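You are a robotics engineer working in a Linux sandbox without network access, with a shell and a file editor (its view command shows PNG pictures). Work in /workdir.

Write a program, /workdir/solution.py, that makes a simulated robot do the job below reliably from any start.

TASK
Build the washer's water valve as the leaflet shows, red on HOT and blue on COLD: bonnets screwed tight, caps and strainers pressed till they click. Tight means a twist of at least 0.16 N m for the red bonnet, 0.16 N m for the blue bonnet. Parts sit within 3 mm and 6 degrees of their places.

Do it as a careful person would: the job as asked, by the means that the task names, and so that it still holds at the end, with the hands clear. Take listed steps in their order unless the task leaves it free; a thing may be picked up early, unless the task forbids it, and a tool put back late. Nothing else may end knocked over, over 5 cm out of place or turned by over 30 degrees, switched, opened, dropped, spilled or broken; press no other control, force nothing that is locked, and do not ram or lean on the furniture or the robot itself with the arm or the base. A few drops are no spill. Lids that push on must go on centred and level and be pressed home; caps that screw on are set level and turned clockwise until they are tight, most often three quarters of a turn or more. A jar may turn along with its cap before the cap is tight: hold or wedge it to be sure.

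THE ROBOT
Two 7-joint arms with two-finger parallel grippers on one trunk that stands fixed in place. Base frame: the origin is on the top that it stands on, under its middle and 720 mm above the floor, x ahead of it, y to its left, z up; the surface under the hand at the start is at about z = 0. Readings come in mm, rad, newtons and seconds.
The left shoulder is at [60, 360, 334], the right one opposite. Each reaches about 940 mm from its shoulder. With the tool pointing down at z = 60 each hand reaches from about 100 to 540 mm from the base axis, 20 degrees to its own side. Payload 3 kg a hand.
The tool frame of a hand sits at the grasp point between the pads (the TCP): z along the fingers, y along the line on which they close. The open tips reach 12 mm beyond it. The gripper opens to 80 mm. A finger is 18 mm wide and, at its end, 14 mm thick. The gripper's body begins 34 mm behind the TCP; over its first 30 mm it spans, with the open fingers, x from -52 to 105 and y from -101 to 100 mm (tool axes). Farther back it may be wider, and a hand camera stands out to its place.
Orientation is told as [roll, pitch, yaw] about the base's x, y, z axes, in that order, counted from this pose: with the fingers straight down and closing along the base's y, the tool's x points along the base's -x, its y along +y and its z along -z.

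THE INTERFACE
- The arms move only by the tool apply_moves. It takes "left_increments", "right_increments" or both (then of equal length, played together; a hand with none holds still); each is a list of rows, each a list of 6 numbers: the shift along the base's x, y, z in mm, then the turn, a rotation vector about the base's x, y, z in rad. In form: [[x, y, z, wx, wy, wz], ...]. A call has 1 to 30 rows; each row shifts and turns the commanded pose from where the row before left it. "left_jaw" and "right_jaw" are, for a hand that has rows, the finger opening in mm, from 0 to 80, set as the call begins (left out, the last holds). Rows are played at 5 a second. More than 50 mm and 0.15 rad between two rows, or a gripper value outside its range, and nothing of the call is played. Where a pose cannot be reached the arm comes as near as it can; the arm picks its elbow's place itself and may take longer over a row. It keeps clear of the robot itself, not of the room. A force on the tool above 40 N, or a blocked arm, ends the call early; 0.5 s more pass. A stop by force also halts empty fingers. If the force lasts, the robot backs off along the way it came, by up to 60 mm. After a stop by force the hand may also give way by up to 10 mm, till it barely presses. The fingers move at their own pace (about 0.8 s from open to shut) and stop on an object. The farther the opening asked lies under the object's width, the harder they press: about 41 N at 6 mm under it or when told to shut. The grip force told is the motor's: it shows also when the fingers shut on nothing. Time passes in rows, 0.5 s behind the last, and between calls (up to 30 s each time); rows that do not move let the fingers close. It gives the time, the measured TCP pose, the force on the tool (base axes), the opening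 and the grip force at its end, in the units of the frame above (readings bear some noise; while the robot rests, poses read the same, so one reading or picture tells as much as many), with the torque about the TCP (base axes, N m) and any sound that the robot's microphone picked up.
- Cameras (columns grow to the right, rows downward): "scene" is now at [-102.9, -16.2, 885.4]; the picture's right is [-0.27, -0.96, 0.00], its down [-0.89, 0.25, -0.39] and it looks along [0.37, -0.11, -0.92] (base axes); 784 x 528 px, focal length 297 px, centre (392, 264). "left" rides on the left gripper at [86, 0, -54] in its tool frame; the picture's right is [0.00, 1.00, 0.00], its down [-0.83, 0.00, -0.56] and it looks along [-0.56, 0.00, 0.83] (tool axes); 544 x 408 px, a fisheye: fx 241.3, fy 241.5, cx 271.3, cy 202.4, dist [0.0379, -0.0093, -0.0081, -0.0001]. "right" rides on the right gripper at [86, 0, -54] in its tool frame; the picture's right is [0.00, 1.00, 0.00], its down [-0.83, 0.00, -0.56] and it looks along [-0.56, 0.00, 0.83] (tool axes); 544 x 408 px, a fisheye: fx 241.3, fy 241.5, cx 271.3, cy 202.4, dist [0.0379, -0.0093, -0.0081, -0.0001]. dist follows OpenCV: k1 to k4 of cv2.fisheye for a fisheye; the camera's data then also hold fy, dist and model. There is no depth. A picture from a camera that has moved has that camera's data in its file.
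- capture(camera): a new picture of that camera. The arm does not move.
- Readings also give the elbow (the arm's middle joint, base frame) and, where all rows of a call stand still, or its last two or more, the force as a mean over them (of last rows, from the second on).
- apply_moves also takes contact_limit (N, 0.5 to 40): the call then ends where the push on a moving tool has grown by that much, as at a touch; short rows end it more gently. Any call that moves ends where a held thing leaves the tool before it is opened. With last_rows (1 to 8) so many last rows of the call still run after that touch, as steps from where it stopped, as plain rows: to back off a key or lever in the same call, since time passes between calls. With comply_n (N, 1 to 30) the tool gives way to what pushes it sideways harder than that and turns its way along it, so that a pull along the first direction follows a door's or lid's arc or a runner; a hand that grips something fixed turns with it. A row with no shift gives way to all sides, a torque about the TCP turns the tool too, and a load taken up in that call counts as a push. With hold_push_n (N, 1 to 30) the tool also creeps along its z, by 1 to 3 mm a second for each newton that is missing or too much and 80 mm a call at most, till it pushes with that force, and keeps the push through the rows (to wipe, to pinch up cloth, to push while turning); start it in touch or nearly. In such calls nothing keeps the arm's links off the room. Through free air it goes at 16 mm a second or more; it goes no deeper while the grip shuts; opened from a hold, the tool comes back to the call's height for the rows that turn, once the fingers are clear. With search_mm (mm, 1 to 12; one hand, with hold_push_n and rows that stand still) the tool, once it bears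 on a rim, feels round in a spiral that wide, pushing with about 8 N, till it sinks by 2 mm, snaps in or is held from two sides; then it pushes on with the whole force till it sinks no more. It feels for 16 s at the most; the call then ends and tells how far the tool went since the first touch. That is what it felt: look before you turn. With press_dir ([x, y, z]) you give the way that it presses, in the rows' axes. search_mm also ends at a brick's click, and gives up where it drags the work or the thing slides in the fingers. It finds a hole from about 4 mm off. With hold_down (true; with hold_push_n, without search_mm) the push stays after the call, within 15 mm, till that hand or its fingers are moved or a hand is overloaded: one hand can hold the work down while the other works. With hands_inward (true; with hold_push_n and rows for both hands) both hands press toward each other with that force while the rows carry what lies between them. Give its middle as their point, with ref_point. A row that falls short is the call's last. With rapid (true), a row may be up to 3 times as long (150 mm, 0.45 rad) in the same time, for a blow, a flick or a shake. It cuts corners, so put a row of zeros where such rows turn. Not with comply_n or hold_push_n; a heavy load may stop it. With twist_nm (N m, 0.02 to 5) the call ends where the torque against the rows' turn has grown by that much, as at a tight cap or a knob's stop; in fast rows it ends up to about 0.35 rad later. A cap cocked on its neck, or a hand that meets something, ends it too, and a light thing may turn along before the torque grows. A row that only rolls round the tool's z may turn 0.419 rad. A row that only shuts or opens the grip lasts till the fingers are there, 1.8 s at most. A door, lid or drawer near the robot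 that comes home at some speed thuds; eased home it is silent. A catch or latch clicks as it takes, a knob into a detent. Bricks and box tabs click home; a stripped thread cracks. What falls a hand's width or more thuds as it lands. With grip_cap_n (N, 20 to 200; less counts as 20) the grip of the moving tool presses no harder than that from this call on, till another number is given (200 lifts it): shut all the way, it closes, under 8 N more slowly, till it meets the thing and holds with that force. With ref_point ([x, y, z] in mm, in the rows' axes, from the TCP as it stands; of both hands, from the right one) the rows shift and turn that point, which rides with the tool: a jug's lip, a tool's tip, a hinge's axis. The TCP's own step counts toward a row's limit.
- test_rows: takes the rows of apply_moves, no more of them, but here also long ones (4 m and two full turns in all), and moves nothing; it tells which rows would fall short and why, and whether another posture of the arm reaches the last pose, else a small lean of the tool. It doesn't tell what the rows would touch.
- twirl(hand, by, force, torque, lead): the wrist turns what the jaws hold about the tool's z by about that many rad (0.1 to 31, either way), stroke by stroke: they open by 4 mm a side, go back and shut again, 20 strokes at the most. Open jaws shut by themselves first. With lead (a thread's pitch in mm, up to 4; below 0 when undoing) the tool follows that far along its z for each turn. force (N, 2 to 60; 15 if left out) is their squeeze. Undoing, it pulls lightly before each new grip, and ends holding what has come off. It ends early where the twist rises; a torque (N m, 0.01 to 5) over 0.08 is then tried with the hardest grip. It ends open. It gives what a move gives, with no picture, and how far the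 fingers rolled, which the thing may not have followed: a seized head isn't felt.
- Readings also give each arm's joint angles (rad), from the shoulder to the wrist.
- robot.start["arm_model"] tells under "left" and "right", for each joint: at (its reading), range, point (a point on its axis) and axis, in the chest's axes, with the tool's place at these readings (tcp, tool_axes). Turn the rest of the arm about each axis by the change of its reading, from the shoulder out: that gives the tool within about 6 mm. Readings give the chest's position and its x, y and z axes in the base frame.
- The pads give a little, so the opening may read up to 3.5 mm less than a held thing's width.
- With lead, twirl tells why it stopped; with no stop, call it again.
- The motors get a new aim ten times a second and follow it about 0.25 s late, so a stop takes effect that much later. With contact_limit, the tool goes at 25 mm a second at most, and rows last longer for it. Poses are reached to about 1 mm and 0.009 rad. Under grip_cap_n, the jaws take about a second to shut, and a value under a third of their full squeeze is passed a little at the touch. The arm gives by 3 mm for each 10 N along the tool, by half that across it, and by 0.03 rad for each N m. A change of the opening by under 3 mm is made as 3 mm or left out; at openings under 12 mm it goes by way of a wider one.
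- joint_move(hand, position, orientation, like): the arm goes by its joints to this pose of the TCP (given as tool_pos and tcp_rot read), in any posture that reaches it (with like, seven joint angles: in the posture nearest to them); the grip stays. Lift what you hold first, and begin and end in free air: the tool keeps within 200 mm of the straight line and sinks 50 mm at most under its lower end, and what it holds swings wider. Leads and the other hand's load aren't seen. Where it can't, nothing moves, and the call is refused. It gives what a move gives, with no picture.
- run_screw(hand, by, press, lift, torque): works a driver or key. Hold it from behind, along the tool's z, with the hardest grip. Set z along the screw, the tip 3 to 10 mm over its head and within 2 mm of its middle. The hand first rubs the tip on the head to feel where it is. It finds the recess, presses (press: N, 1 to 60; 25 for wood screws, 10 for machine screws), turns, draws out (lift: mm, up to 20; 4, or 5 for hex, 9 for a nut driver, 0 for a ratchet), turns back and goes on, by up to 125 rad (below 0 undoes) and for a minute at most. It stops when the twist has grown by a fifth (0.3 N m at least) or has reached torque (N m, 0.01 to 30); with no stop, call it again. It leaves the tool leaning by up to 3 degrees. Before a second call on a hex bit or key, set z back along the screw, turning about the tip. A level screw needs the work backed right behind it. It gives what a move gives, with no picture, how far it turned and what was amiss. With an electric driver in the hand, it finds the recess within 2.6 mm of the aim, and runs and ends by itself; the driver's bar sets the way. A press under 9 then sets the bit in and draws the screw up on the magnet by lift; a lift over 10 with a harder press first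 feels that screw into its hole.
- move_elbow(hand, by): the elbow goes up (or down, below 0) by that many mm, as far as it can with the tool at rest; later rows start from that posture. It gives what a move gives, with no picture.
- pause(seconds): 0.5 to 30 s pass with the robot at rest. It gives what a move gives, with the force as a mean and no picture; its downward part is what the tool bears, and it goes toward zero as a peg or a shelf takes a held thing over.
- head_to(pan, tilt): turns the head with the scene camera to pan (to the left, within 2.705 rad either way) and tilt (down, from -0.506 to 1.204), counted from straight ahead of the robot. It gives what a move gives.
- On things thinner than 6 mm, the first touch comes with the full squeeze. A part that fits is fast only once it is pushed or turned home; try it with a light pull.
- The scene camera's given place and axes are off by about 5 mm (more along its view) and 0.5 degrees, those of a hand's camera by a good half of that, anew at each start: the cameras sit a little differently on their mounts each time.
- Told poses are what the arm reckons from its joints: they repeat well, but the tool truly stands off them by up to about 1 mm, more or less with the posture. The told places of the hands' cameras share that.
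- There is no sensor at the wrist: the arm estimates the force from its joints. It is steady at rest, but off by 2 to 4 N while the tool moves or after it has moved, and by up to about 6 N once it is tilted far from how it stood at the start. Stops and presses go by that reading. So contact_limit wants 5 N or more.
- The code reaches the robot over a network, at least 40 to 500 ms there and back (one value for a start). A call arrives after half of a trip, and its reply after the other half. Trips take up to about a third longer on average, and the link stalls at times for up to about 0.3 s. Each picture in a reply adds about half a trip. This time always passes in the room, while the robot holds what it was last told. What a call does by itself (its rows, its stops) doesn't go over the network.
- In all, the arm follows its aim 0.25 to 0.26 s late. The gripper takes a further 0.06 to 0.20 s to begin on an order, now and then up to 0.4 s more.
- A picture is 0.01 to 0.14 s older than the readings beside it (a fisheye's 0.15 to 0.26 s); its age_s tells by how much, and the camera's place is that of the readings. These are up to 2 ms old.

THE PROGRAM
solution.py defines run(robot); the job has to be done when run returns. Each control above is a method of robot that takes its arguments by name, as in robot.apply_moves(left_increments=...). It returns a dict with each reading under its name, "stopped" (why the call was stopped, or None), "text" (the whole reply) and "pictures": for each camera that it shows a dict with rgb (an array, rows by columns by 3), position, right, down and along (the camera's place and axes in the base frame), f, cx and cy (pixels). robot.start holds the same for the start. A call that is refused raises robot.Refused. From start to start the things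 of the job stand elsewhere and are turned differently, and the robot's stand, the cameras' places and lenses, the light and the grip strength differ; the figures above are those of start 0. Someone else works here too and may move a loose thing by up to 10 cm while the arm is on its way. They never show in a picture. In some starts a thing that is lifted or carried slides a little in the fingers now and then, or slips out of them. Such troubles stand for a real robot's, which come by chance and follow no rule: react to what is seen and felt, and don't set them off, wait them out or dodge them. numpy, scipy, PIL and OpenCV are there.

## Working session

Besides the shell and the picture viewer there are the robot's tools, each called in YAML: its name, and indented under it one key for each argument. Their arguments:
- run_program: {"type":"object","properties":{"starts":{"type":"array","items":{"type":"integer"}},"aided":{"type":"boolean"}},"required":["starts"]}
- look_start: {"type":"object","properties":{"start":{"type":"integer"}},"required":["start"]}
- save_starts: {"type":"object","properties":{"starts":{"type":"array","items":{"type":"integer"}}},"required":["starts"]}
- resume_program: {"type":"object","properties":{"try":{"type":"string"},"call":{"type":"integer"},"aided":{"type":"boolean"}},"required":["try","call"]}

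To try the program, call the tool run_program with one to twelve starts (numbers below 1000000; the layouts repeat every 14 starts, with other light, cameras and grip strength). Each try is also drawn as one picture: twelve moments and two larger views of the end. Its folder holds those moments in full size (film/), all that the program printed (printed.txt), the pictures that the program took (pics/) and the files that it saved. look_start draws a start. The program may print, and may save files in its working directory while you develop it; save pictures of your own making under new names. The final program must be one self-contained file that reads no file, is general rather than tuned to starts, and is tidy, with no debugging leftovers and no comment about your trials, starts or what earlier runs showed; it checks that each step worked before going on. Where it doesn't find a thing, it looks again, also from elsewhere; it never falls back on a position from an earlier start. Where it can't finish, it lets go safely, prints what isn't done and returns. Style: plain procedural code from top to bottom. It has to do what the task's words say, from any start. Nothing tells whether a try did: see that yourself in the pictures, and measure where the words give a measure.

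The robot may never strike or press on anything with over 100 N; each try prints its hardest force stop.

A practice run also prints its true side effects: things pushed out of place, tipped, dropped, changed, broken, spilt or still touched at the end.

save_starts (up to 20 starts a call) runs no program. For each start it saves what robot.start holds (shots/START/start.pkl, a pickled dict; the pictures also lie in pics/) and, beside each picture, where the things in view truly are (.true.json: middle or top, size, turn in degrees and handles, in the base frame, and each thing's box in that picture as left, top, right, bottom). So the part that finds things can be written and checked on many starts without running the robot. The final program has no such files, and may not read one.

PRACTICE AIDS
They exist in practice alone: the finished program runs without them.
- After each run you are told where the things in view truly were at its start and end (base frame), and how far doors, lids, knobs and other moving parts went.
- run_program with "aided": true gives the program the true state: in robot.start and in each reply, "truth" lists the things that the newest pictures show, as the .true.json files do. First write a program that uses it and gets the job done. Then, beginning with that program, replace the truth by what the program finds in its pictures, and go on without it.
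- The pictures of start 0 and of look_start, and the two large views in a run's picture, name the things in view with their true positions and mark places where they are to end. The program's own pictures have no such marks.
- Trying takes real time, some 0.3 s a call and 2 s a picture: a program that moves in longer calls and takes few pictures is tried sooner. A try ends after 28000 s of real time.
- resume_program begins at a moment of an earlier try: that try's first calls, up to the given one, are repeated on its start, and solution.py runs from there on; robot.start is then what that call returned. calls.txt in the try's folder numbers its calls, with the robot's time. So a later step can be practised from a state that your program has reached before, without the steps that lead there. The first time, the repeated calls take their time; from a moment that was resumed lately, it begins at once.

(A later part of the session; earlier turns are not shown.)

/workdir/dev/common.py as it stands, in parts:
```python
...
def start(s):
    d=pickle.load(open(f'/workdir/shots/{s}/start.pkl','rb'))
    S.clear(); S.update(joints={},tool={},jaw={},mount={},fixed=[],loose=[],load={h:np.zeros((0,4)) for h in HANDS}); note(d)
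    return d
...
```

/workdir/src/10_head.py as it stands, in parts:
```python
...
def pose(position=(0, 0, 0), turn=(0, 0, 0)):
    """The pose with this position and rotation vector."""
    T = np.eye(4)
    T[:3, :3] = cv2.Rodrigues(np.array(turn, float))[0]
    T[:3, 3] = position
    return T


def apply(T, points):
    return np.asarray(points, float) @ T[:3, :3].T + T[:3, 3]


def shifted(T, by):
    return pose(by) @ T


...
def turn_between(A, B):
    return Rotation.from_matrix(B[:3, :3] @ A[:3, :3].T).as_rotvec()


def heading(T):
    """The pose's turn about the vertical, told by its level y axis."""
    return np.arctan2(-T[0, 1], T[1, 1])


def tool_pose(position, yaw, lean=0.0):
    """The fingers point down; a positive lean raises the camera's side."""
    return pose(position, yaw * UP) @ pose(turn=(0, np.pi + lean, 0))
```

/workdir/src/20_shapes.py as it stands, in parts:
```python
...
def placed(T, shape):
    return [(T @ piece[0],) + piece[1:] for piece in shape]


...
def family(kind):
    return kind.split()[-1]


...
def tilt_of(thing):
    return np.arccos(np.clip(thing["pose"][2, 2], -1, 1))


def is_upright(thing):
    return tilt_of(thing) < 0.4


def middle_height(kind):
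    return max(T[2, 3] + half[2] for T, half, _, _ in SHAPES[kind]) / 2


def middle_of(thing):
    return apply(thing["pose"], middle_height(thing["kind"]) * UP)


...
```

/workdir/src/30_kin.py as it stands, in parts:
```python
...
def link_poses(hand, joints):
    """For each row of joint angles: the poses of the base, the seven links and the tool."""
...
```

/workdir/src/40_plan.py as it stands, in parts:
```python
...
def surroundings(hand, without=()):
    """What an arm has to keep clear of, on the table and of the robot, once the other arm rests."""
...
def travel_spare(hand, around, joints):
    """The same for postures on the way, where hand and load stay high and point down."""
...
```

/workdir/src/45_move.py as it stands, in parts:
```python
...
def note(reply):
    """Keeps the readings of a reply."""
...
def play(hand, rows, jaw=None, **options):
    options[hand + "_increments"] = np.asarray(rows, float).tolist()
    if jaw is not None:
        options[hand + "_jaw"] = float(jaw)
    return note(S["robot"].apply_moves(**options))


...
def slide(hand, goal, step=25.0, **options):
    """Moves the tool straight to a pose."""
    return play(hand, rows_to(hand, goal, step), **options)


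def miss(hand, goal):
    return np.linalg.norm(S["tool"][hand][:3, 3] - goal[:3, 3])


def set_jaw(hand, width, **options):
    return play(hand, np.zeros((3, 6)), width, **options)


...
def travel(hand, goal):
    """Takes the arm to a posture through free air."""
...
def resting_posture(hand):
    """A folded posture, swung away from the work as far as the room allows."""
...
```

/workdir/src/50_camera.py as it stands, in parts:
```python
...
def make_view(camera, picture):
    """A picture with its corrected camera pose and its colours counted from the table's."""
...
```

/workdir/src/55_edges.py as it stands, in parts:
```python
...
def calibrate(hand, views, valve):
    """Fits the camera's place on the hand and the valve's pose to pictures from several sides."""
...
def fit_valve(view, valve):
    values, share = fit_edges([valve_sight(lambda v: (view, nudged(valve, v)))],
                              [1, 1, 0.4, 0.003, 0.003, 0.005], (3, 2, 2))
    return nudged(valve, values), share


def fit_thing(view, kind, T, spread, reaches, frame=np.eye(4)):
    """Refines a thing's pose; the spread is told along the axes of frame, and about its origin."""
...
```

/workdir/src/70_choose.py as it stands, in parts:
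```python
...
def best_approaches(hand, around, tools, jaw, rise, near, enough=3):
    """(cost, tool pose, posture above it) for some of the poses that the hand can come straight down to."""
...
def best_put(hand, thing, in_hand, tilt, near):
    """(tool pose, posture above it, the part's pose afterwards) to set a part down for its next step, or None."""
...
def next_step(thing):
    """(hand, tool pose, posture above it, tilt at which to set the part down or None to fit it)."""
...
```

```bash
cd /workdir; cat > dev/e3.py <<'E'
np.set_printoptions(precision=2,suppress=True,linewidth=170)
NAMES={'black diaphragm':'diaphragm','steel plunger':'plunger','solenoid coil':'coil','red coil cap':'red cap','blue coil cap':'blue cap','inlet strainer':'strainer','plunger holder':'holder'}
def true_pose(t):
    k=NAMES.get(t['name'],t['name'])
    T=pose(t['centre'],np.radians(t['yaw'])*UP)@pose(turn=(0,np.radians(t['tilt']),0))@pose((0,-6.5 if k=='coil' else 0,-t['size'][2]/2))
    return k,T
def take_truth(tr,hand=None):
    if isinstance(tr,dict): tr=tr.get('things',tr)
    for t in tr:
        k,T=true_pose(t)
        if k=='leaflet': S['leaflet']=T; continue
        if T[2,3]>27 or k not in SHAPES: continue
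        c=[x for x in S['loose'] if x['kind']==k]
        c.sort(key=lambda x:np.linalg.norm(x['pose'][:3,3]-T[:3,3]))
        most=(2 if k in('diaphragm','plunger','coil','strainer') else 1)-sum(f['kind']==k for f in S['fixed'])
        if c and (np.linalg.norm(c[0]['pose'][:3,3]-T[:3,3])<15 or len(c)>=most):
            if np.linalg.norm(c[0]['pose'][:3,3]-T[:3,3])>4: print('   truth moved',k,c[0]['pose'][:3,3],T[:3,3])
            c[0]['pose']=T
        elif len(c)<most: S['loose'].append(dict(kind=k,pose=T))
def look(camera):
    S["robot"].pause(seconds=0.5)
    reply = note(S["robot"].capture(camera=camera))
    S['truth']=reply['truth']; take_truth(reply['truth'])
    return make_view(camera, reply["pictures"][camera])
def work_with(hand):
    if S["working"] not in (None, hand): travel(S["working"], S["rest"][S["working"]])
    S["working"] = hand
def say(tag,hand,r,goal=None):
    print('  ',tag,r['clock'],'z',r[hand+'_tool_pos'][2],'' if goal is None else S['tool'][hand][:3,3]-goal[:3,3],'F',r[hand+'_ft_force'],'T',r[hand+'_torque'],'w',r[hand+'_grip_width'],r[hand+'_finger_force'],r['stopped'],{k:v for k,v in r.items() if not k.startswith(('left_','right_','chest','head','text','clock','stopped','pictures','truth'))})
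def calib(hand):
    work_with(hand); V=S['fixed'][0]['pose']; views=[]
    for yaw in (0,1.6,3.2,4.7):
        tools=[V@pose((0,-25,0))@tool_pose((0,0,125),yaw,lean)@pose((-25,0,0)) for lean in (0,.25,-.25,.4)]
        f=best_approaches(hand,surroundings(hand),tools,80,1,S['joints'][hand],1)
        if f: travel(hand,f[0][2]); views.append(look(hand))
    M,V2,share=calibrate(hand,views,V)
    print('calib',hand,len(views),M[:3,3],np.degrees(turn_between(np.eye(4),M)),V2[:3,3],np.degrees(heading(V2)),share)
    S['mount'][hand]=M
    if hand==S['builder']: S['fixed'][0]['pose']=V2
def pick(hand,thing,tool,posture):
    work_with(hand); travel(hand,posture); kind=thing['kind']
    before=thing['pose']; view=look(hand)
    if np.linalg.norm(thing['pose'][:3,3]-before[:3,3])>6: return None
    frame=pose(middle_of(thing))
    T,share=fit_thing(view,kind,thing['pose'],[2,2,.2,1e-3,1e-3,.05 if kind=='coil' or not is_upright(thing) else 1e-3],(4,3,2,2),frame)
    print('  fit',kind,'-truth',T[:3,3]-thing['pose'][:3,3],round(share,2))
    tool=T@np.linalg.inv(before)@tool if not is_upright(thing) or kind=='coil' else shifted(tool,(T[:3,3]-before[:3,3])*(1,1,0))
    jaw=GRIPS[family(kind)][3]
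    slide(hand,shifted(tool,45*UP),jaw=jaw)
    say('down',hand,slide(hand,tool,contact_limit=8),tool)
    if miss(hand,tool)>.5: say('again',hand,slide(hand,tool),tool)
    say('shut',hand,set_jaw(hand,0),tool)
    in_hand=np.linalg.inv(S['tool'][hand])@T
    S['loose']=[t for t in S['loose'] if t is not thing]
    say('lift',hand,slide(hand,shifted(S['tool'][hand],LIFT*UP),step=15))
    return in_hand
def load_of(kind,in_hand):
    return np.array([np.r_[P[:3,3]+k*P[:3,2]*max(h[2]-h[0],0)*1,h[0]] for P,h,rd,_ in placed(in_hand,SHAPES[kind]) for k in (-1,1)])
def held(hand,kind,in_hand,view):
    tool=S['tool'][hand]
    T,share=fit_thing(view,kind,tool@in_hand,[1.5,.5,1,.01,.04,.01],(4,3,2,2),tool)
    new=np.linalg.inv(tool)@T
    print('  held',kind,(new-in_hand)[:3,3],np.degrees(turn_between(in_hand,new)),round(share,2),[(t['centre'],t['tilt'],t['yaw']) for t in S['truth'] if NAMES.get(t['name'],t['name'])==kind and t['centre'][2]>45],apply(T,middle_height(kind)*UP))
    return new
def put(hand,thing,in_hand,tilt):
    kind=thing['kind']
    tool,q,P=best_put(hand,thing,in_hand,tilt,S['joints'][hand])
    travel(hand,q); view=look(hand); held(hand,kind,in_hand,view)
    slide(hand,shifted(tool,12*UP))
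    say('put',hand,slide(hand,shifted(tool,-2*UP),step=2.5,contact_limit=5),tool)
    say('open',hand,set_jaw(hand,GRIPS[family(kind)][3]),tool)
    S['load'][hand]=np.zeros((0,4))
    slide(hand,shifted(S['tool'][hand],LIFT*UP)); set_jaw(hand,80)
    thing['pose']=P; S['loose'].append(thing); look(hand); print('  put at',P[:3,3],'is',thing['pose'][:3,3],np.degrees(tilt_of(thing)))
def fetch(kind):
    for n in range(6):
        thing=min((t for t in S['loose'] if t['kind']==kind),key=lambda t:np.linalg.norm(t['pose'][:3,3]-S['middle']))
        hand,tool,q,tilt=next_step(thing); print('step',kind,hand,tool[:3,3],'lean',round(np.arcsin(tool[2,0]),2),tilt)
        if hand not in S['mount']: calib(hand)
        in_hand=pick(hand,thing,tool,q)
        if in_hand is None: continue
        S['load'][hand]=load_of(kind,in_hand)
        if S['jaw'][hand]<3: print('LOST'); S['load'][hand]=np.zeros((0,4)); set_jaw(hand,80); look(hand); continue
        if tilt is None: return in_hand
        put(hand,thing,in_hand,tilt)
SITES={'diaphragm':(0,44,32,7),'bonnet':(0,41,42,12),'plunger':(0,62,56,40),'coil':(0,58,72,57),'cap':(0,92,40,23),'strainer':(-56,29,46,12)}
def fit_part(kind,colour):
    hand=S['builder']; in_hand=fetch(kind); y,z,rise,entry=SITES[family(kind)]
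    site=pose((SEAT_X[colour],y,z)); V=S['fixed'][0]['pose']
    spins=[0] if kind=='coil' else SPINS
    tools=[V@site@pose(turn=a*UP)@np.linalg.inv(in_hand) for a in spins]
    f=best_approaches(hand,surroundings(hand),tools,GRIPS[family(kind)][3],rise,S['joints'][hand])
    if not f: print('no approach'); f=best_approaches(hand,surroundings(hand,S['fixed']),tools,GRIPS[family(kind)][3],rise,S['joints'][hand])
    _,tool,q=f[0]; travel(hand,q); view=look(hand)
    V2,share=fit_valve(view,V); print('  valve',V2[:3,3]-V[:3,3],np.degrees(turn_between(V,V2)),round(share,2))
    new=held(hand,kind,in_hand,view)
    tool=shifted(tool,apply(V2,site[:3,3])-apply(tool,new[:3,3])*(1,1,0)-apply(tool,in_hand[:3,3])*UP)
    above=shifted(tool,(entry+4)*UP)
    say('above',hand,slide(hand,above),above)
    for k in range(2):
        if miss(hand,above)>.3: say('above2',hand,slide(hand,above),above)
    d=tool[2,3]-3-S['tool'][hand][2,3]; n=min(int(-d/2.5)+1,30)
    r=play(hand,[[0,0,d/n,0,0,0]]*n,contact_limit=6); say('in',hand,r,tool)
    if S['tool'][hand][2,3]>tool[2,3]+entry-3.5 and family(kind)!='bonnet':
        look(hand)
        r=play(hand,np.zeros((5,6)),hold_push_n=8,search_mm=3); say('search',hand,r,tool); print(r['text'][-400:])
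    if family(kind) in('cap','strainer'):
        for F in (10,18,28):
            r=play(hand,np.zeros((8,6)),hold_push_n=F); say(f'press{F}',hand,r,tool)
            if 'click' in r['text']: print(r['text'][-300:]); break
    if family(kind)=='bonnet':
        look(hand)
        for k in range(3):
            r=note(S['robot'].twirl(hand=hand,by=12,force=30,torque=0.22,lead=2)); say('twirl',hand,r,tool); print(r['text'][-500:])
            if 'twist' in r['text'] or r['stopped']: break
    say('open',hand,set_jaw(hand,GRIPS[family(kind)][3]),tool)
    S['load'][hand]=np.zeros((0,4))
    slide(hand,shifted(S['tool'][hand],45*UP)); set_jaw(hand,80)
    S['fixed'].append(dict(kind=kind,pose=V@site)); look(hand)
    print('  DONE',kind,'want',(V@site)[:3,3]+middle_height(kind)*UP,[(t['centre'],t['tilt'],t['yaw']) for t in S['truth'] if NAMES.get(t['name'],t['name'])==kind and t['centre'][2]>35])
def run(robot):
    S.update(robot=robot,joints={},tool={},jaw={},mount={},fixed=[],loose=[],load={h:np.zeros((0,4)) for h in HANDS},working=None)
    note(robot.start); take_truth(robot.start['truth'])
    a=np.degrees(heading(S['leaflet'])); yaw=-90 if -110<a<-70 else -45 if a>-70 else -135
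    c={-90:(250,-150),-45:(283,-212),-135:(283,212)}[yaw]
    V=pose((*c,0),np.radians(yaw)*UP)@pose((0,19.5,0))
    S['wall']=np.r_[V[:3,1],V[:3,1]@V[:3,3]+510]; S['middle']=V[:3,3]; S['fixed']=[dict(kind='valve',pose=V)]; S['table']=V@pose((0,87,0))
    S['builder']='left' if c[1]<0 else 'right'
    S['rest']={h:resting_posture(h) for h in HANDS}
    note(robot.apply_moves(left_increments=[[0,0,25,0,0,0]]*2,right_increments=[[0,0,0,0,0,0]]*2) if c[1]<0 else robot.apply_moves(right_increments=[[0,0,25,0,0,0]]*2))
    for h in sorted(HANDS,key=lambda h:h==S['builder']): travel(h,S['rest'][h])
    look('scene'); calib(S['builder'])
    for fam in ('diaphragm','bonnet','plunger','coil','cap','strainer'):
        for colour in SEAT_X:
            fit_part(colour+' '+fam if fam in('bonnet','cap') else fam,colour)
    travel(S['builder'],S['rest'][S['builder']])
E
cat src/*.py dev/e3.py > solution.py
```

```text
(no output)
```

run_program:
  starts: [0,3,9]
  aided: true

```text
start 0: the program crashed; ended at 17 s after 9 calls; force stops 0; side effects: none; picture: runs/007_start0/film.png
truly, at the start (base frame, mm): black diaphragm middle [291.0, 64.0, 9.0], turned 116.0 degrees; steel plunger middle [439.0, -285.0, 32.0], turned -71.0 degrees; solenoid coil middle [64.0, 111.0, 17.0], turned 143.0 degrees; black diaphragm middle [557.0, -402.0, 9.0], turned 101.0 degrees; steel plunger middle [457.0, -338.0, 32.0], turned -71.0 degrees; solenoid coil middle [500.0, -190.0, 17.0], turned 43.0 degrees; red bonnet middle [433.0, -474.0, 16.0], turned 176.0 degrees; red coil cap middle [-51.0, -156.0, 13.0], turned -168.0 degrees; inlet strainer middle [409.0, -188.0, 14.0], turned 11.0 degrees; blue bonnet middle [404.0, -53.0, 16.0], turned 71.0 degrees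; blue coil cap middle [282.0, -372.0, 13.0], turned -149.0 degrees; inlet strainer middle [542.0, -455.0, 14.0], turned -135.0 degrees; leaflet middle [568.0, 10.0, 133.0], turned -49.0 degrees; plunger holder middle [448.0, -312.0, 11.0], turned -71.0 degrees
truly, at the end (base frame, mm): black diaphragm middle [291.0, 64.0, 9.0], turned 116.0 degrees; steel plunger middle [439.0, -285.0, 32.0], turned -71.0 degrees; solenoid coil middle [64.0, 111.0, 17.0], turned 143.0 degrees; black diaphragm middle [557.0, -402.0, 9.0], turned 101.0 degrees; steel plunger middle [457.0, -338.0, 32.0], turned -71.0 degrees; solenoid coil middle [500.0, -190.0, 17.0], turned 43.0 degrees; red bonnet middle [433.0, -474.0, 16.0], turned 176.0 degrees; red coil cap middle [-51.0, -156.0, 13.0], turned -168.0 degrees; inlet strainer middle [409.0, -188.0, 14.0], turned 11.0 degrees; blue bonnet middle [404.0, -53.0, 16.0], turned 71.0 degrees; blue coil cap middle [282.0, -372.0, 13.0], turned -149.0 degrees; inlet strainer middle [542.0, -455.0, 14.0], turned -135.0 degrees; leaflet middle [568.0, 10.0, 133.0], turned -49.0 degrees
Traceback (most recent call last):
  File "solution.py", line 1051, in run
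    look('scene'); calib(S['builder'])
    ~~~~^^^^^^^^^
  File "solution.py", line 941, in look
    reply = note(S["robot"].capture(camera=camera))
  File "solution.py", line 440, in note
    T = pose(reply[hand + "_tool_pos"])
             ~~~~~^^^^^^^^^^^^^^^^^^^^
KeyError: 'left_tool_pos'

start 3: the program crashed; ended at 12 s after 7 calls; force stops 0; side effects: none; picture: runs/007_start3/film.png
truly, at the start (base frame, mm): black diaphragm middle [295.0, 10.0, 9.0], turned 167.0 degrees; steel plunger middle [462.0, -249.0, 32.0], turned -12.0 degrees; solenoid coil middle [183.0, 0.0, 17.0], turned 175.0 degrees; black diaphragm middle [350.0, -365.0, 9.0], turned -18.0 degrees; steel plunger middle [517.0, -260.0, 32.0], turned -12.0 degrees; solenoid coil middle [635.0, -428.0, 17.0], turned 180.0 degrees; red bonnet middle [531.0, -519.0, 16.0], turned -38.0 degrees; red coil cap middle [155.0, -138.0, 13.0], turned -91.0 degrees; inlet strainer middle [141.0, -265.0, 14.0], turned 69.0 degrees; blue bonnet middle [45.0, -162.0, 16.0], turned -149.0 degrees; blue coil cap middle [269.0, -552.0, 13.0], turned 74.0 degrees; inlet strainer middle [422.0, -311.0, 14.0], turned -113.0 degrees; leaflet middle [603.0, -57.0, 133.0], turned -32.0 degrees; plunger holder middle [490.0, -254.0, 11.0], turned -12.0 degrees
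truly, at the end (base frame, mm): black diaphragm middle [295.0, 10.0, 9.0], turned 167.0 degrees; steel plunger middle [462.0, -249.0, 32.0], turned -12.0 degrees; solenoid coil middle [183.0, 0.0, 17.0], turned 175.0 degrees; black diaphragm middle [350.0, -365.0, 9.0], turned -18.0 degrees; steel plunger middle [517.0, -260.0, 32.0], turned -12.0 degrees; solenoid coil middle [635.0, -428.0, 17.0], turned 180.0 degrees; red bonnet middle [531.0, -519.0, 16.0], turned -38.0 degrees; red coil cap middle [155.0, -138.0, 13.0], turned -91.0 degrees; inlet strainer middle [141.0, -265.0, 14.0], turned 69.0 degrees; blue bonnet middle [45.0, -162.0, 16.0], turned -149.0 degrees; blue coil cap middle [269.0, -552.0, 13.0], turned 74.0 degrees; inlet strainer middle [422.0, -311.0, 14.0], turned -113.0 degrees
Traceback (most recent call last):
  File "solution.py", line 1051, in run
    look('scene'); calib(S['builder'])
    ~~~~^^^^^^^^^
  File "solution.py", line 941, in look
    reply = note(S["robot"].capture(camera=camera))
  File "solution.py", line 440, in note
    T = pose(reply[hand + "_tool_pos"])
             ~~~~~^^^^^^^^^^^^^^^^^^^^
KeyError: 'left_tool_pos'

start 9: the program crashed; ended at 12 s after 7 calls; force stops 0; side effects: none; picture: runs/007_start9/film.png
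truly, at the start (base frame, mm): black diaphragm middle [605.0, 310.0, 9.0], turned -116.0 degrees; steel plunger middle [246.0, 9.0, 32.0], turned -149.0 degrees; solenoid coil middle [207.0, 286.0, 17.0], turned -61.0 degrees; black diaphragm middle [28.0, -114.0, 9.0], turned 79.0 degrees; steel plunger middle [199.0, -20.0, 32.0], turned -149.0 degrees; solenoid coil middle [426.0, 286.0, 17.0], turned 118.0 degrees; red bonnet middle [351.0, 80.0, 16.0], turned 171.0 degrees; red coil cap middle [379.0, 353.0, 13.0], turned -146.0 degrees; inlet strainer middle [353.0, 440.0, 14.0], turned -152.0 degrees; blue bonnet middle [501.0, 252.0, 16.0], turned 89.0 degrees; blue coil cap middle [415.0, 159.0, 13.0], turned 154.0 degrees; inlet strainer middle [338.0, -99.0, 14.0], turned 175.0 degrees; leaflet middle [572.0, 41.0, 133.0], turned -143.0 degrees
truly, at the end (base frame, mm): black diaphragm middle [605.0, 310.0, 9.0], turned -116.0 degrees; steel plunger middle [246.0, 9.0, 32.0], turned -149.0 degrees; solenoid coil middle [207.0, 286.0, 17.0], turned -61.0 degrees; black diaphragm middle [28.0, -114.0, 9.0], turned 79.0 degrees; steel plunger middle [199.0, -20.0, 32.0], turned -149.0 degrees; solenoid coil middle [426.0, 286.0, 17.0], turned 118.0 degrees; red bonnet middle [351.0, 80.0, 16.0], turned 171.0 degrees; red coil cap middle [379.0, 353.0, 13.0], turned -146.0 degrees; inlet strainer middle [353.0, 440.0, 14.0], turned -152.0 degrees; blue bonnet middle [501.0, 252.0, 16.0], turned 89.0 degrees; blue coil cap middle [415.0, 159.0, 13.0], turned 154.0 degrees; inlet strainer middle [338.0, -99.0, 14.0], turned 175.0 degrees; plunger holder middle [222.0, -6.0, 11.0], turned -149.0 degrees
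Traceback (most recent call last):
  File "solution.py", line 1051, in run
    look('scene'); calib(S['builder'])
    ~~~~^^^^^^^^^
  File "solution.py", line 941, in look
    reply = note(S["robot"].capture(camera=camera))
  File "solution.py", line 440, in note
    T = pose(reply[hand + "_tool_pos"])
             ~~~~~^^^^^^^^^^^^^^^^^^^^
KeyError: 'left_tool_pos'
```

```bash
cd /workdir; wc -l src/*; python3 - <<'E'
s=open('dev/e3.py').read()
s=s.replace('''    S["robot"].pause(seconds=0.5)
    reply = note(S["robot"].capture(camera=camera))''','''    note(S["robot"].pause(seconds=0.5))
    reply = S["robot"].capture(camera=camera)''')
s=s.replace("def look(camera):","""    p=[t['pose'] for t in S['loose'] if t['kind']=='plunger']
    if len(p)==2 and not any(t['kind']=='holder' for t in S['loose']): S['loose'].append(dict(kind='holder',pose=pose((p[0][:3,3]+p[1][:3,3])/2*(1,1,0),heading(p[0])*UP)))
def look(camera):""")
open('dev/e3.py','w').write(s)
E
cat src/*.py dev/e3.py > solution.py
```

```text
   56 src/10_head.py
   81 src/20_shapes.py
  140 src/30_kin.py
  154 src/40_plan.py
   93 src/45_move.py
  128 src/50_camera.py
  143 src/55_edges.py
  124 src/70_choose.py
  919 total
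```

run_program:
  starts: [0,3,9]
  aided: true

```text
start 0: the program crashed; ended at 117 s after 71 calls; force stops 0; side effects: wv diaphragm cold is still touched; picture: runs/008_start0/film.png
truly, at the start (base frame, mm): black diaphragm middle [291.0, 64.0, 9.0], turned 116.0 degrees; steel plunger middle [439.0, -285.0, 32.0], turned -71.0 degrees; solenoid coil middle [64.0, 111.0, 17.0], turned 143.0 degrees; black diaphragm middle [557.0, -402.0, 9.0], turned 101.0 degrees; steel plunger middle [457.0, -338.0, 32.0], turned -71.0 degrees; solenoid coil middle [500.0, -190.0, 17.0], turned 43.0 degrees; red bonnet middle [433.0, -474.0, 16.0], turned 176.0 degrees; red coil cap middle [-51.0, -156.0, 13.0], turned -168.0 degrees; inlet strainer middle [409.0, -188.0, 14.0], turned 11.0 degrees; blue bonnet middle [404.0, -53.0, 16.0], turned 71.0 degrees; blue coil cap middle [282.0, -372.0, 13.0], turned -149.0 degrees; inlet strainer middle [542.0, -455.0, 14.0], turned -135.0 degrees; leaflet middle [568.0, 10.0, 133.0], turned -49.0 degrees; plunger holder middle [448.0, -312.0, 11.0], turned -71.0 degrees
truly, at the end (base frame, mm): black diaphragm middle [267.0, -171.0, 52.0], turned 121.0 degrees; steel plunger middle [439.0, -285.0, 32.0], turned -71.0 degrees; solenoid coil middle [64.0, 111.0, 17.0], turned 143.0 degrees; black diaphragm middle [571.0, -357.0, 183.0], turned 134.0 degrees; steel plunger middle [457.0, -338.0, 32.0], turned -71.0 degrees; solenoid coil middle [500.0, -190.0, 17.0], turned 43.0 degrees; red bonnet middle [433.0, -474.0, 16.0], turned 176.0 degrees; red coil cap middle [-51.0, -156.0, 13.0], turned -168.0 degrees; inlet strainer middle [409.0, -188.0, 14.0], turned 11.0 degrees; blue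 bonnet middle [404.0, -53.0, 16.0], turned 71.0 degrees; blue coil cap middle [282.0, -372.0, 13.0], turned -149.0 degrees; inlet strainer middle [542.0, -455.0, 14.0], turned -135.0 degrees; plunger holder middle [448.0, -312.0, 11.0], turned -71.0 degrees; leaflet middle [568.0, 10.0, 133.0], turned -49.0 degrees
7 [-0.07 -0.19 -0.8 ] F [-0.4, -0.1, 1.2] T [0.01, 0.0, 0.04] w 30.4 0.0 None {"right joints allow a turn about the tool's z of": [2.094, -5.236]}
   again 108.5 z 20.6 [-0.07 -0.29  0.1 ] F [-0.3, 0.3, 0.7] T [-0.07, -0.01, -0.03] w 30.4 0.1 None {"right joints allow a turn about the tool's z of": [2.094, -5.236]}
   shut 110.1 z 20.5 [-0.07 -0.29  0.  ] F [-0.3, 0.4, 0.6] T [-0.07, -0.01, -0.02] w 6.6 40.8 None {"right joints allow a turn about the tool's z of": [2.094, -5.236]}
   lift 111.9 z 97.1  F [-1.4, -0.2, -0.8] T [0.02, -0.16, 0.02] w 6.6 41.0 None {"right joints allow a turn about the tool's z of": [2.094, -5.061]}
Traceback (most recent call last):
  File "solution.py", line 479, in joint_step
    reply = note(S["robot"].joint_move(hand=hand, position=T[:3, 3].tolist(), orientation=angles.tolist(),
                 ~~~~~~~~~~~~~~~~~~~~~^^^^^^^^^^^^^^^^^^^^^^^^^^^^^^^^^^^^^^^^^^^^^^^^^^^^^^^^^^^^^^^^^^^^
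Refused: it found no way there; nothing moved

During handling of the above exception, another exception occurred:

Traceback (most recent call last):
  File "solution.py", line 1056, in run
    fit_part(colour+' '+fam if fam in('bonnet','cap') else fam,colour)
    ~~~~~~~~^^^^^^^^^^^^^^^^^^^^^^^^^^^^^^^^^^^^^^^^^^^^^^^^^^^^^^^^^^
  File "solution.py", line 1009, in fit_part
    hand=S['builder']; in_hand=fetch(kind); y,z,rise,entry=SITES[family(kind)]
                               ~~~~~^^^^^^
  File "solution.py", line 1006, in fetch
    put(hand,thing,in_hand,tilt)
    ~~~^^^^^^^^^^^^^^^^^^^^^^^^^
  File "solution.py", line 989, in put
    travel(hand,q); view=look(hand); held(hand,kind,in_hand,view)
    ~~~~~~^^^^^^^^
  File "solution.py", line 502, in travel
    joint_step(hand, way[0])
    ~~~~~~~~~~^^^^^^^^^^^^^^
  File "solution.py", line 482, in joint_step
    raise Trouble(f"the {hand} arm's move was refused: {refusal}")
<run_path>.Trouble: the right arm's move was refused: it found no way there; nothing moved

start 3: the program crashed; ended at 59 s after 32 calls; force stops 0; side effects: wv diaphragm cold is still touched; picture: runs/008_start3/film.png
truly, at the start (base frame, mm): black diaphragm middle [295.0, 10.0, 9.0], turned 167.0 degrees; steel plunger middle [462.0, -249.0, 32.0], turned -12.0 degrees; solenoid coil middle [183.0, 0.0, 17.0], turned 175.0 degrees; black diaphragm middle [350.0, -365.0, 9.0], turned -18.0 degrees; steel plunger middle [517.0, -260.0, 32.0], turned -12.0 degrees; solenoid coil middle [635.0, -428.0, 17.0], turned 180.0 degrees; red bonnet middle [531.0, -519.0, 16.0], turned -38.0 degrees; red coil cap middle [155.0, -138.0, 13.0], turned -91.0 degrees; inlet strainer middle [141.0, -265.0, 14.0], turned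 69.0 degrees; blue bonnet middle [45.0, -162.0, 16.0], turned -149.0 degrees; blue coil cap middle [269.0, -552.0, 13.0], turned 74.0 degrees; inlet strainer middle [422.0, -311.0, 14.0], turned -113.0 degrees; leaflet middle [603.0, -57.0, 133.0], turned -32.0 degrees; plunger holder middle [490.0, -254.0, 11.0], turned -12.0 degrees
truly, at the end (base frame, mm): black diaphragm middle [295.0, 10.0, 9.0], turned 167.0 degrees; steel plunger middle [462.0, -249.0, 32.0], turned -12.0 degrees; solenoid coil middle [183.0, 0.0, 17.0], turned 175.0 degrees; black diaphragm middle [350.0, -366.0, 87.0], turned -18.0 degrees; solenoid coil middle [635.0, -428.0, 17.0], turned 180.0 degrees; red bonnet middle [531.0, -519.0, 16.0], turned -38.0 degrees; red coil cap middle [155.0, -138.0, 13.0], turned -91.0 degrees; inlet strainer middle [141.0, -265.0, 14.0], turned 69.0 degrees; blue bonnet middle [45.0, -162.0, 16.0], turned -149.0 degrees; blue coil cap middle [269.0, -552.0, 13.0], turned 74.0 degrees; inlet strainer middle [422.0, -311.0, 14.0], turned -113.0 degrees; plunger holder middle [490.0, -254.0, 11.0], turned -12.0 degrees; leaflet middle [603.0, -57.0, 133.0], turned -32.0 degrees
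calib left 4 [0.28 2.91 1.1 ] [0.17 0.03 0.01] [ 295.29 -200.22    0.  ] -44.915212334225714 0.8705650459921156
step diaphragm left [ 350.  -365.    20.5] lean -0.0 None
  fit diaphragm -truth [-0.48 -1.13  0.01] 0.79
   down 51.8 z 20.8 [-0.82 -0.27  0.3 ] F [1.7, -0.1, 0.8] T [0.07, 0.19, 0.11] w 30.2 0.0 None {"left joints allow a turn about the tool's z of": [2.618, -3.316]}
   again 52.8 z 20.3 [ 0.68  0.13 -0.2 ] F [1.3, 0.2, 0.1] T [-0.07, -0.03, 0.03] w 30.2 0.1 None {"left joints allow a turn about the tool's z of": [2.618, -3.316]}
   shut 54.5 z 20.2 [ 0.68  0.23 -0.3 ] F [1.2, 0.2, 0.0] T [-0.07, -0.03, 0.03] w 7.0 25.7 None {"left joints allow a turn about the tool's z of": [2.618, -3.316]}
   lift 56.5 z 96.4  F [0.5, -0.3, 1.9] T [0.07, -0.08, 0.0] w 7.0 26.3 None {"left joints allow a turn about the tool's z of": [2.618, -3.142]}
Traceback (most recent call last):
  File "solution.py", line 479, in joint_step
    reply = note(S["robot"].joint_move(hand=hand, position=T[:3, 3].tolist(), orientation=angles.tolist(),
                 ~~~~~~~~~~~~~~~~~~~~~^^^^^^^^^^^^^^^^^^^^^^^^^^^^^^^^^^^^^^^^^^^^^^^^^^^^^^^^^^^^^^^^^^^^
Refused: it found no way there; nothing moved

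During handling of the above exception, another exception occurred:

Traceback (most recent call last):
  File "solution.py", line 1056, in run
    fit_part(colour+' '+fam if fam in('bonnet','cap') else fam,colour)
    ~~~~~~~~^^^^^^^^^^^^^^^^^^^^^^^^^^^^^^^^^^^^^^^^^^^^^^^^^^^^^^^^^^
  File "solution.py", line 1015, in fit_part
    _,tool,q=f[0]; travel(hand,q); view=look(hand)
                   ~~~~~~^^^^^^^^
  File "solution.py", line 502, in travel
    joint_step(hand, way[0])
    ~~~~~~~~~~^^^^^^^^^^^^^^
  File "solution.py", line 482, in joint_step
    raise Trouble(f"the {hand} arm's move was refused: {refusal}")
<run_path>.Trouble: the left arm's move was refused: it found no way there; nothing moved

start 9: the program crashed; ended at 74 s after 42 calls; force stops 0; side effects: wv diaphragm hot is still touched; picture: runs/008_start9/film.png
truly, at the start (base frame, mm): black diaphragm middle [605.0, 310.0, 9.0], turned -116.0 degrees; steel plunger middle [246.0, 9.0, 32.0], turned -149.0 degrees; solenoid coil middle [207.0, 286.0, 17.0], turned -61.0 degrees; black diaphragm middle [28.0, -114.0, 9.0], turned 79.0 degrees; steel plunger middle [199.0, -20.0, 32.0], turned -149.0 degrees; solenoid coil middle [426.0, 286.0, 17.0], turned 118.0 degrees; red bonnet middle [351.0, 80.0, 16.0], turned 171.0 degrees; red coil cap middle [379.0, 353.0, 13.0], turned -146.0 degrees; inlet strainer middle [353.0, 440.0, 14.0], turned -152.0 degrees; blue bonnet middle [501.0, 252.0, 16.0], turned 89.0 degrees; blue coil cap middle [415.0, 159.0, 13.0], turned 154.0 degrees; inlet strainer middle [338.0, -99.0, 14.0], turned 175.0 degrees; leaflet middle [572.0, 41.0, 133.0], turned -143.0 degrees
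truly, at the end (base frame, mm): black diaphragm middle [520.0, 105.0, 130.0], turned -89.0 degrees; steel plunger middle [246.0, 9.0, 32.0], turned -149.0 degrees; solenoid coil middle [207.0, 286.0, 17.0], turned -61.0 degrees; black diaphragm middle [28.0, -114.0, 9.0], turned 79.0 degrees; steel plunger middle [199.0, -20.0, 32.0], turned -149.0 degrees; solenoid coil middle [426.0, 286.0, 17.0], turned 118.0 degrees; red bonnet middle [351.0, 80.0, 16.0], turned 171.0 degrees; red coil cap middle [379.0, 353.0, 13.0], turned -146.0 degrees; inlet strainer middle [353.0, 440.0, 14.0], turned -152.0 degrees; blue bonnet middle [501.0, 252.0, 16.0], turned 89.0 degrees; blue coil cap middle [415.0, 159.0, 13.0], turned 154.0 degrees; inlet strainer middle [338.0, -99.0, 14.0], turned 175.0 degrees; leaflet middle [572.0, 41.0, 133.0], turned -143.0 degrees; plunger holder middle [222.0, -6.0, 11.0], turned -149.0 degrees
-08
calib left 2 [ 1.59  3.99 -0.33] [0.14 0.3  0.08] [294.48 199.51   0.  ] -135.2202918821105 0.8967320261437909
  fit diaphragm -truth [ 0.25 -1.01 -0.  ] 0.79
   down 65.9 z 20.8 [0.25 0.21 0.3 ] F [1.1, 0.0, -0.2] T [0.01, 0.16, -0.08] w 29.6 0.1 None {"left joints allow a turn about the tool's z of": [5.411, -1.745]}
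   shut 67.3 z 20.3 [ 0.05  0.41 -0.2 ] F [1.8, 0.2, -0.6] T [0.01, 0.26, -0.12] w 6.7 29.7 None {"left joints allow a turn about the tool's z of": [5.411, -1.745]}
   lift 69.1 z 96.6  F [0.8, 1.3, -0.2] T [-0.08, -0.1, -0.07] w 6.7 29.9 None {"left joints allow a turn about the tool's z of": [5.236, -1.745]}
Traceback (most recent call last):
  File "solution.py", line 479, in joint_step
    reply = note(S["robot"].joint_move(hand=hand, position=T[:3, 3].tolist(), orientation=angles.tolist(),
                 ~~~~~~~~~~~~~~~~~~~~~^^^^^^^^^^^^^^^^^^^^^^^^^^^^^^^^^^^^^^^^^^^^^^^^^^^^^^^^^^^^^^^^^^^^
Refused: it found no way there; nothing moved

During handling of the above exception, another exception occurred:

Traceback (most recent call last):
  File "solution.py", line 1056, in run
    fit_part(colour+' '+fam if fam in('bonnet','cap') else fam,colour)
    ~~~~~~~~^^^^^^^^^^^^^^^^^^^^^^^^^^^^^^^^^^^^^^^^^^^^^^^^^^^^^^^^^^
  File "solution.py", line 1009, in fit_part
    hand=S['builder']; in_hand=fetch(kind); y,z,rise,entry=SITES[family(kind)]
                               ~~~~~^^^^^^
  File "solution.py", line 1006, in fetch
    put(hand,thing,in_hand,tilt)
    ~~~^^^^^^^^^^^^^^^^^^^^^^^^^
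  File "solution.py", line 989, in put
    travel(hand,q); view=look(hand); held(hand,kind,in_hand,view)
    ~~~~~~^^^^^^^^
  File "solution.py", line 502, in travel
    joint_step(hand, way[0])
    ~~~~~~~~~~^^^^^^^^^^^^^^
  File "solution.py", line 482, in joint_step
    raise Trouble(f"the {hand} arm's move was refused: {refusal}")
<run_path>.Trouble: the left arm's move was refused: it found no way there; nothing moved
```

```bash
cd /workdir; cut -c1-200 runs/008_start0/printed.txt | sed 's/{".*//' | head -40; tail -5 runs/008_start0/calls.txt;  tail -5 runs/008_start3/calls.txt;  tail -5 runs/008_start9/calls.txt
```

```text
calib left 4 [-1.38 -0.34 -2.4 ] [0.24 0.04 0.02] [ 294.84 -199.3     0.  ] -45.02266560636255 0.8691650230111768
step diaphragm left [291.   64.   20.5] lean -0.0 None
  fit diaphragm -truth [-1.    0.36 -0.01] 0.82
   down 49.0 z 20.5 [-0.    0.84  0.  ] F [0.3, -1.5, 1.2] T [0.04, 0.09, -0.07] w 29.6 0.1 None 
   again 49.8 z 20.8 [-0.1  -0.76  0.3 ] F [0.6, -1.2, 1.1] T [0.02, 0.17, -0.03] w 29.6 0.1 None 
   shut 51.4 z 20.6 [-0.2  -0.66  0.1 ] F [0.5, -0.6, 1.0] T [-0.01, 0.17, 0.06] w 6.6 41.3 None 
   lift 53.2 z 96.6  F [-0.1, -1.3, -1.6] T [0.11, 0.18, -0.08] w 6.6 41.0 None 
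  valve [ 0.15 -0.13  0.14] [-0.08 -0.05 -0.01] 0.82
  held diaphragm [ 0.06 -0.14 -0.61] [-0.11 -0.66 -0.  ] 0.39 [([267.0, -171.0, 85.0], 1, 121.0)] [ 266.51 -170.73   85.49]
   above 57.5 z 75.4 [ 0.48 -0.12 -0.28] F [0.8, -0.5, 0.0] T [0.06, 0.19, -0.04] w 6.6 41.2 None 
   above2 58.3 z 75.5 [ 0.08 -0.32 -0.18] F [0.8, -0.5, 0.2] T [0.03, 0.19, -0.05] w 6.6 40.8 None 
   above2 59.1 z 76.5 [-1.12 -0.02  0.82] F [1.1, -0.3, -0.2] T [0.0, 0.15, -0.06] w 6.6 41.3 None 
   in 61.1 z 63.2 [-0.12  0.18 -1.48] F [0.0, 1.5, 0.8] T [-0.11, 0.05, -0.04] w 6.6 40.8 stopped in row 6 (left hand): the force on the tool changed by as much as was asked; the commanded pose now li
   open 62.7 z 63.4 [-1.02  0.58 -1.28] F [0.2, 1.0, 0.5] T [-0.09, 0.2, -0.09] w 29.6 0.1 None 
  DONE diaphragm want [ 266.57 -171.01   53.  ] [([267.0, -171.0, 52.0], 0, 121.0)]
step diaphragm right [ 557.  -402.    20.5] lean -0.0 0.0
calib right 3 [-1.34 -0.97  1.45] [ 0.29 -0.09  0.26] [ 295.34 -199.01    0.  ] -45.39831212679814 0.8494825964252116
  fit diaphragm -truth [ 0.57 -0.41  0.02] 0.82
   down 107.7 z 19.7 [-0.07 -0.19 -0.8 ] F [-0.4, -0.1, 1.2] T [0.01, 0.0, 0.04] w 30.4 0.0 None 
   again 108.5 z 20.6 [-0.07 -0.29  0.1 ] F [-0.3, 0.3, 0.7] T [-0.07, -0.01, -0.03] w 30.4 0.1 None 
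   shut 110.1 z 20.5 [-0.07 -0.29  0.  ] F [-0.3, 0.4, 0.6] T [-0.07, -0.01, -0.02] w 6.6 40.8 None 
   lift 111.9 z 97.1  F [-1.4, -0.2, -0.8] T [0.02, -0.16, 0.02] w 6.6 41.0 None 
Traceback (most recent call last):
  File "solution.py", line 479, in joint_step
    reply = note(S["robot"].joint_move(hand=hand, position=T[:3, 3].tolist(), orientation=angles.tolist(),
                 ~~~~~~~~~~~~~~~~~~~~~^^^^^^^^^^^^^^^^^^^^^^^^^^^^^^^^^^^^^^^^^^^^^^^^^^^^^^^^^^^^^^^^^^^^
Refused: it found no way there; nothing moved

During handling of the above exception, another exception occurred:

Traceback (most recent call last):
66 107.7 s apply_moves
67 108.5 s apply_moves
68 110.1 s apply_moves
69 111.9 s apply_moves
70 116.4 s joint_move
27 51.8 s apply_moves
28 52.8 s apply_moves
29 54.5 s apply_moves
30 56.5 s apply_moves
31 58.2 s joint_move
37 65.9 s apply_moves
38 67.3 s apply_moves
39 69.1 s apply_moves
40 72.4 s joint_move
41 74.0 s joint_move
```

```bash
cd /workdir; grep -h "stopped in row" runs/008_start0/printed.txt | cut -c100-600; cat > dev/e4.py <<'E'
_js=joint_step
def joint_step(hand,q):
    a=S['joints'][hand].copy(); T=link_poses(hand,q)[0,8]
    try:
        _js(hand,q); print('    jm',hand,a,'->',q,'got',S['joints'][hand]-q,T[:3,3],S['tool'][hand][:3,3]-T[:3,3])
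    except Trouble as e:
        print('    REFUSED',hand,a,'->',q,S['tool'][hand][:3,3],T[:3,3],np.degrees(np.arccos(-T[2,2])),'spare',travel_spare(hand,surroundings(hand),np.linspace(a,q,5)))
        print('    test',S['robot'].test_rows(**{hand+'_increments':[np.r_[T[:3,3]-S['tool'][hand][:3,3],turn_between(S['tool'][hand],T)].tolist()]})['text'])
        for f in (.25,.5,.75,1):
            try: _js(hand,a+f*(q-a)); print('    part ok',f,S['joints'][hand]-(a+f*(q-a)))
            except Trouble as e: print('    part',f,e)
        if miss(hand,T)>5:
            r=slide(hand,T); print('    slid',r['stopped'],miss(hand,T),S['joints'][hand]-q)
_fp=fit_part
def fit_part(kind,colour):
    _fp(kind,colour)
    if kind=='diaphragm' and colour=='blue':
        h=S['builder']; c=S['tool'][h][:3,3].copy()
        for d in [(0,0,20),(0,0,-10),(0,0,-5),(0,0,0),(.5,0,0),(.5,0,0),(-.5,0,0),(-.5,0,0),(0,.5,0),(0,.5,0),(0,-.5,0),(0,-.5,0),(0,0,5),(0,0,-5),(0,0,5),(0,0,-5),(0,0,-1),(0,0,-1),(0,0,-1),(5,0,0),(-5,0,0),(5,0,0),(-5,0,0),(0,0,0),(0,0,0)]:
            c+=d; play(h,[list(d)+[0,0,0]]); print(d,S['tool'][h][:3,3]-c,np.degrees(turn_between(S['tool'][h],tool_pose((0,0,0),heading(S['tool'][h])))))
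        raise SystemExit
E
sed -i "s/'stopped','pictures','truth'))}/'stopped','pictures','truth','left j','right j'))}/" dev/e3.py
cat src/*.py dev/e3.py dev/e4.py > solution.py
```

```text
n row 6 (left hand): the force on the tool changed by as much as was asked; the commanded pose now lies on the row's line, as far along as the tool got {"left joints allow a turn about the tool's z of": [3.316, -3.491]}
```

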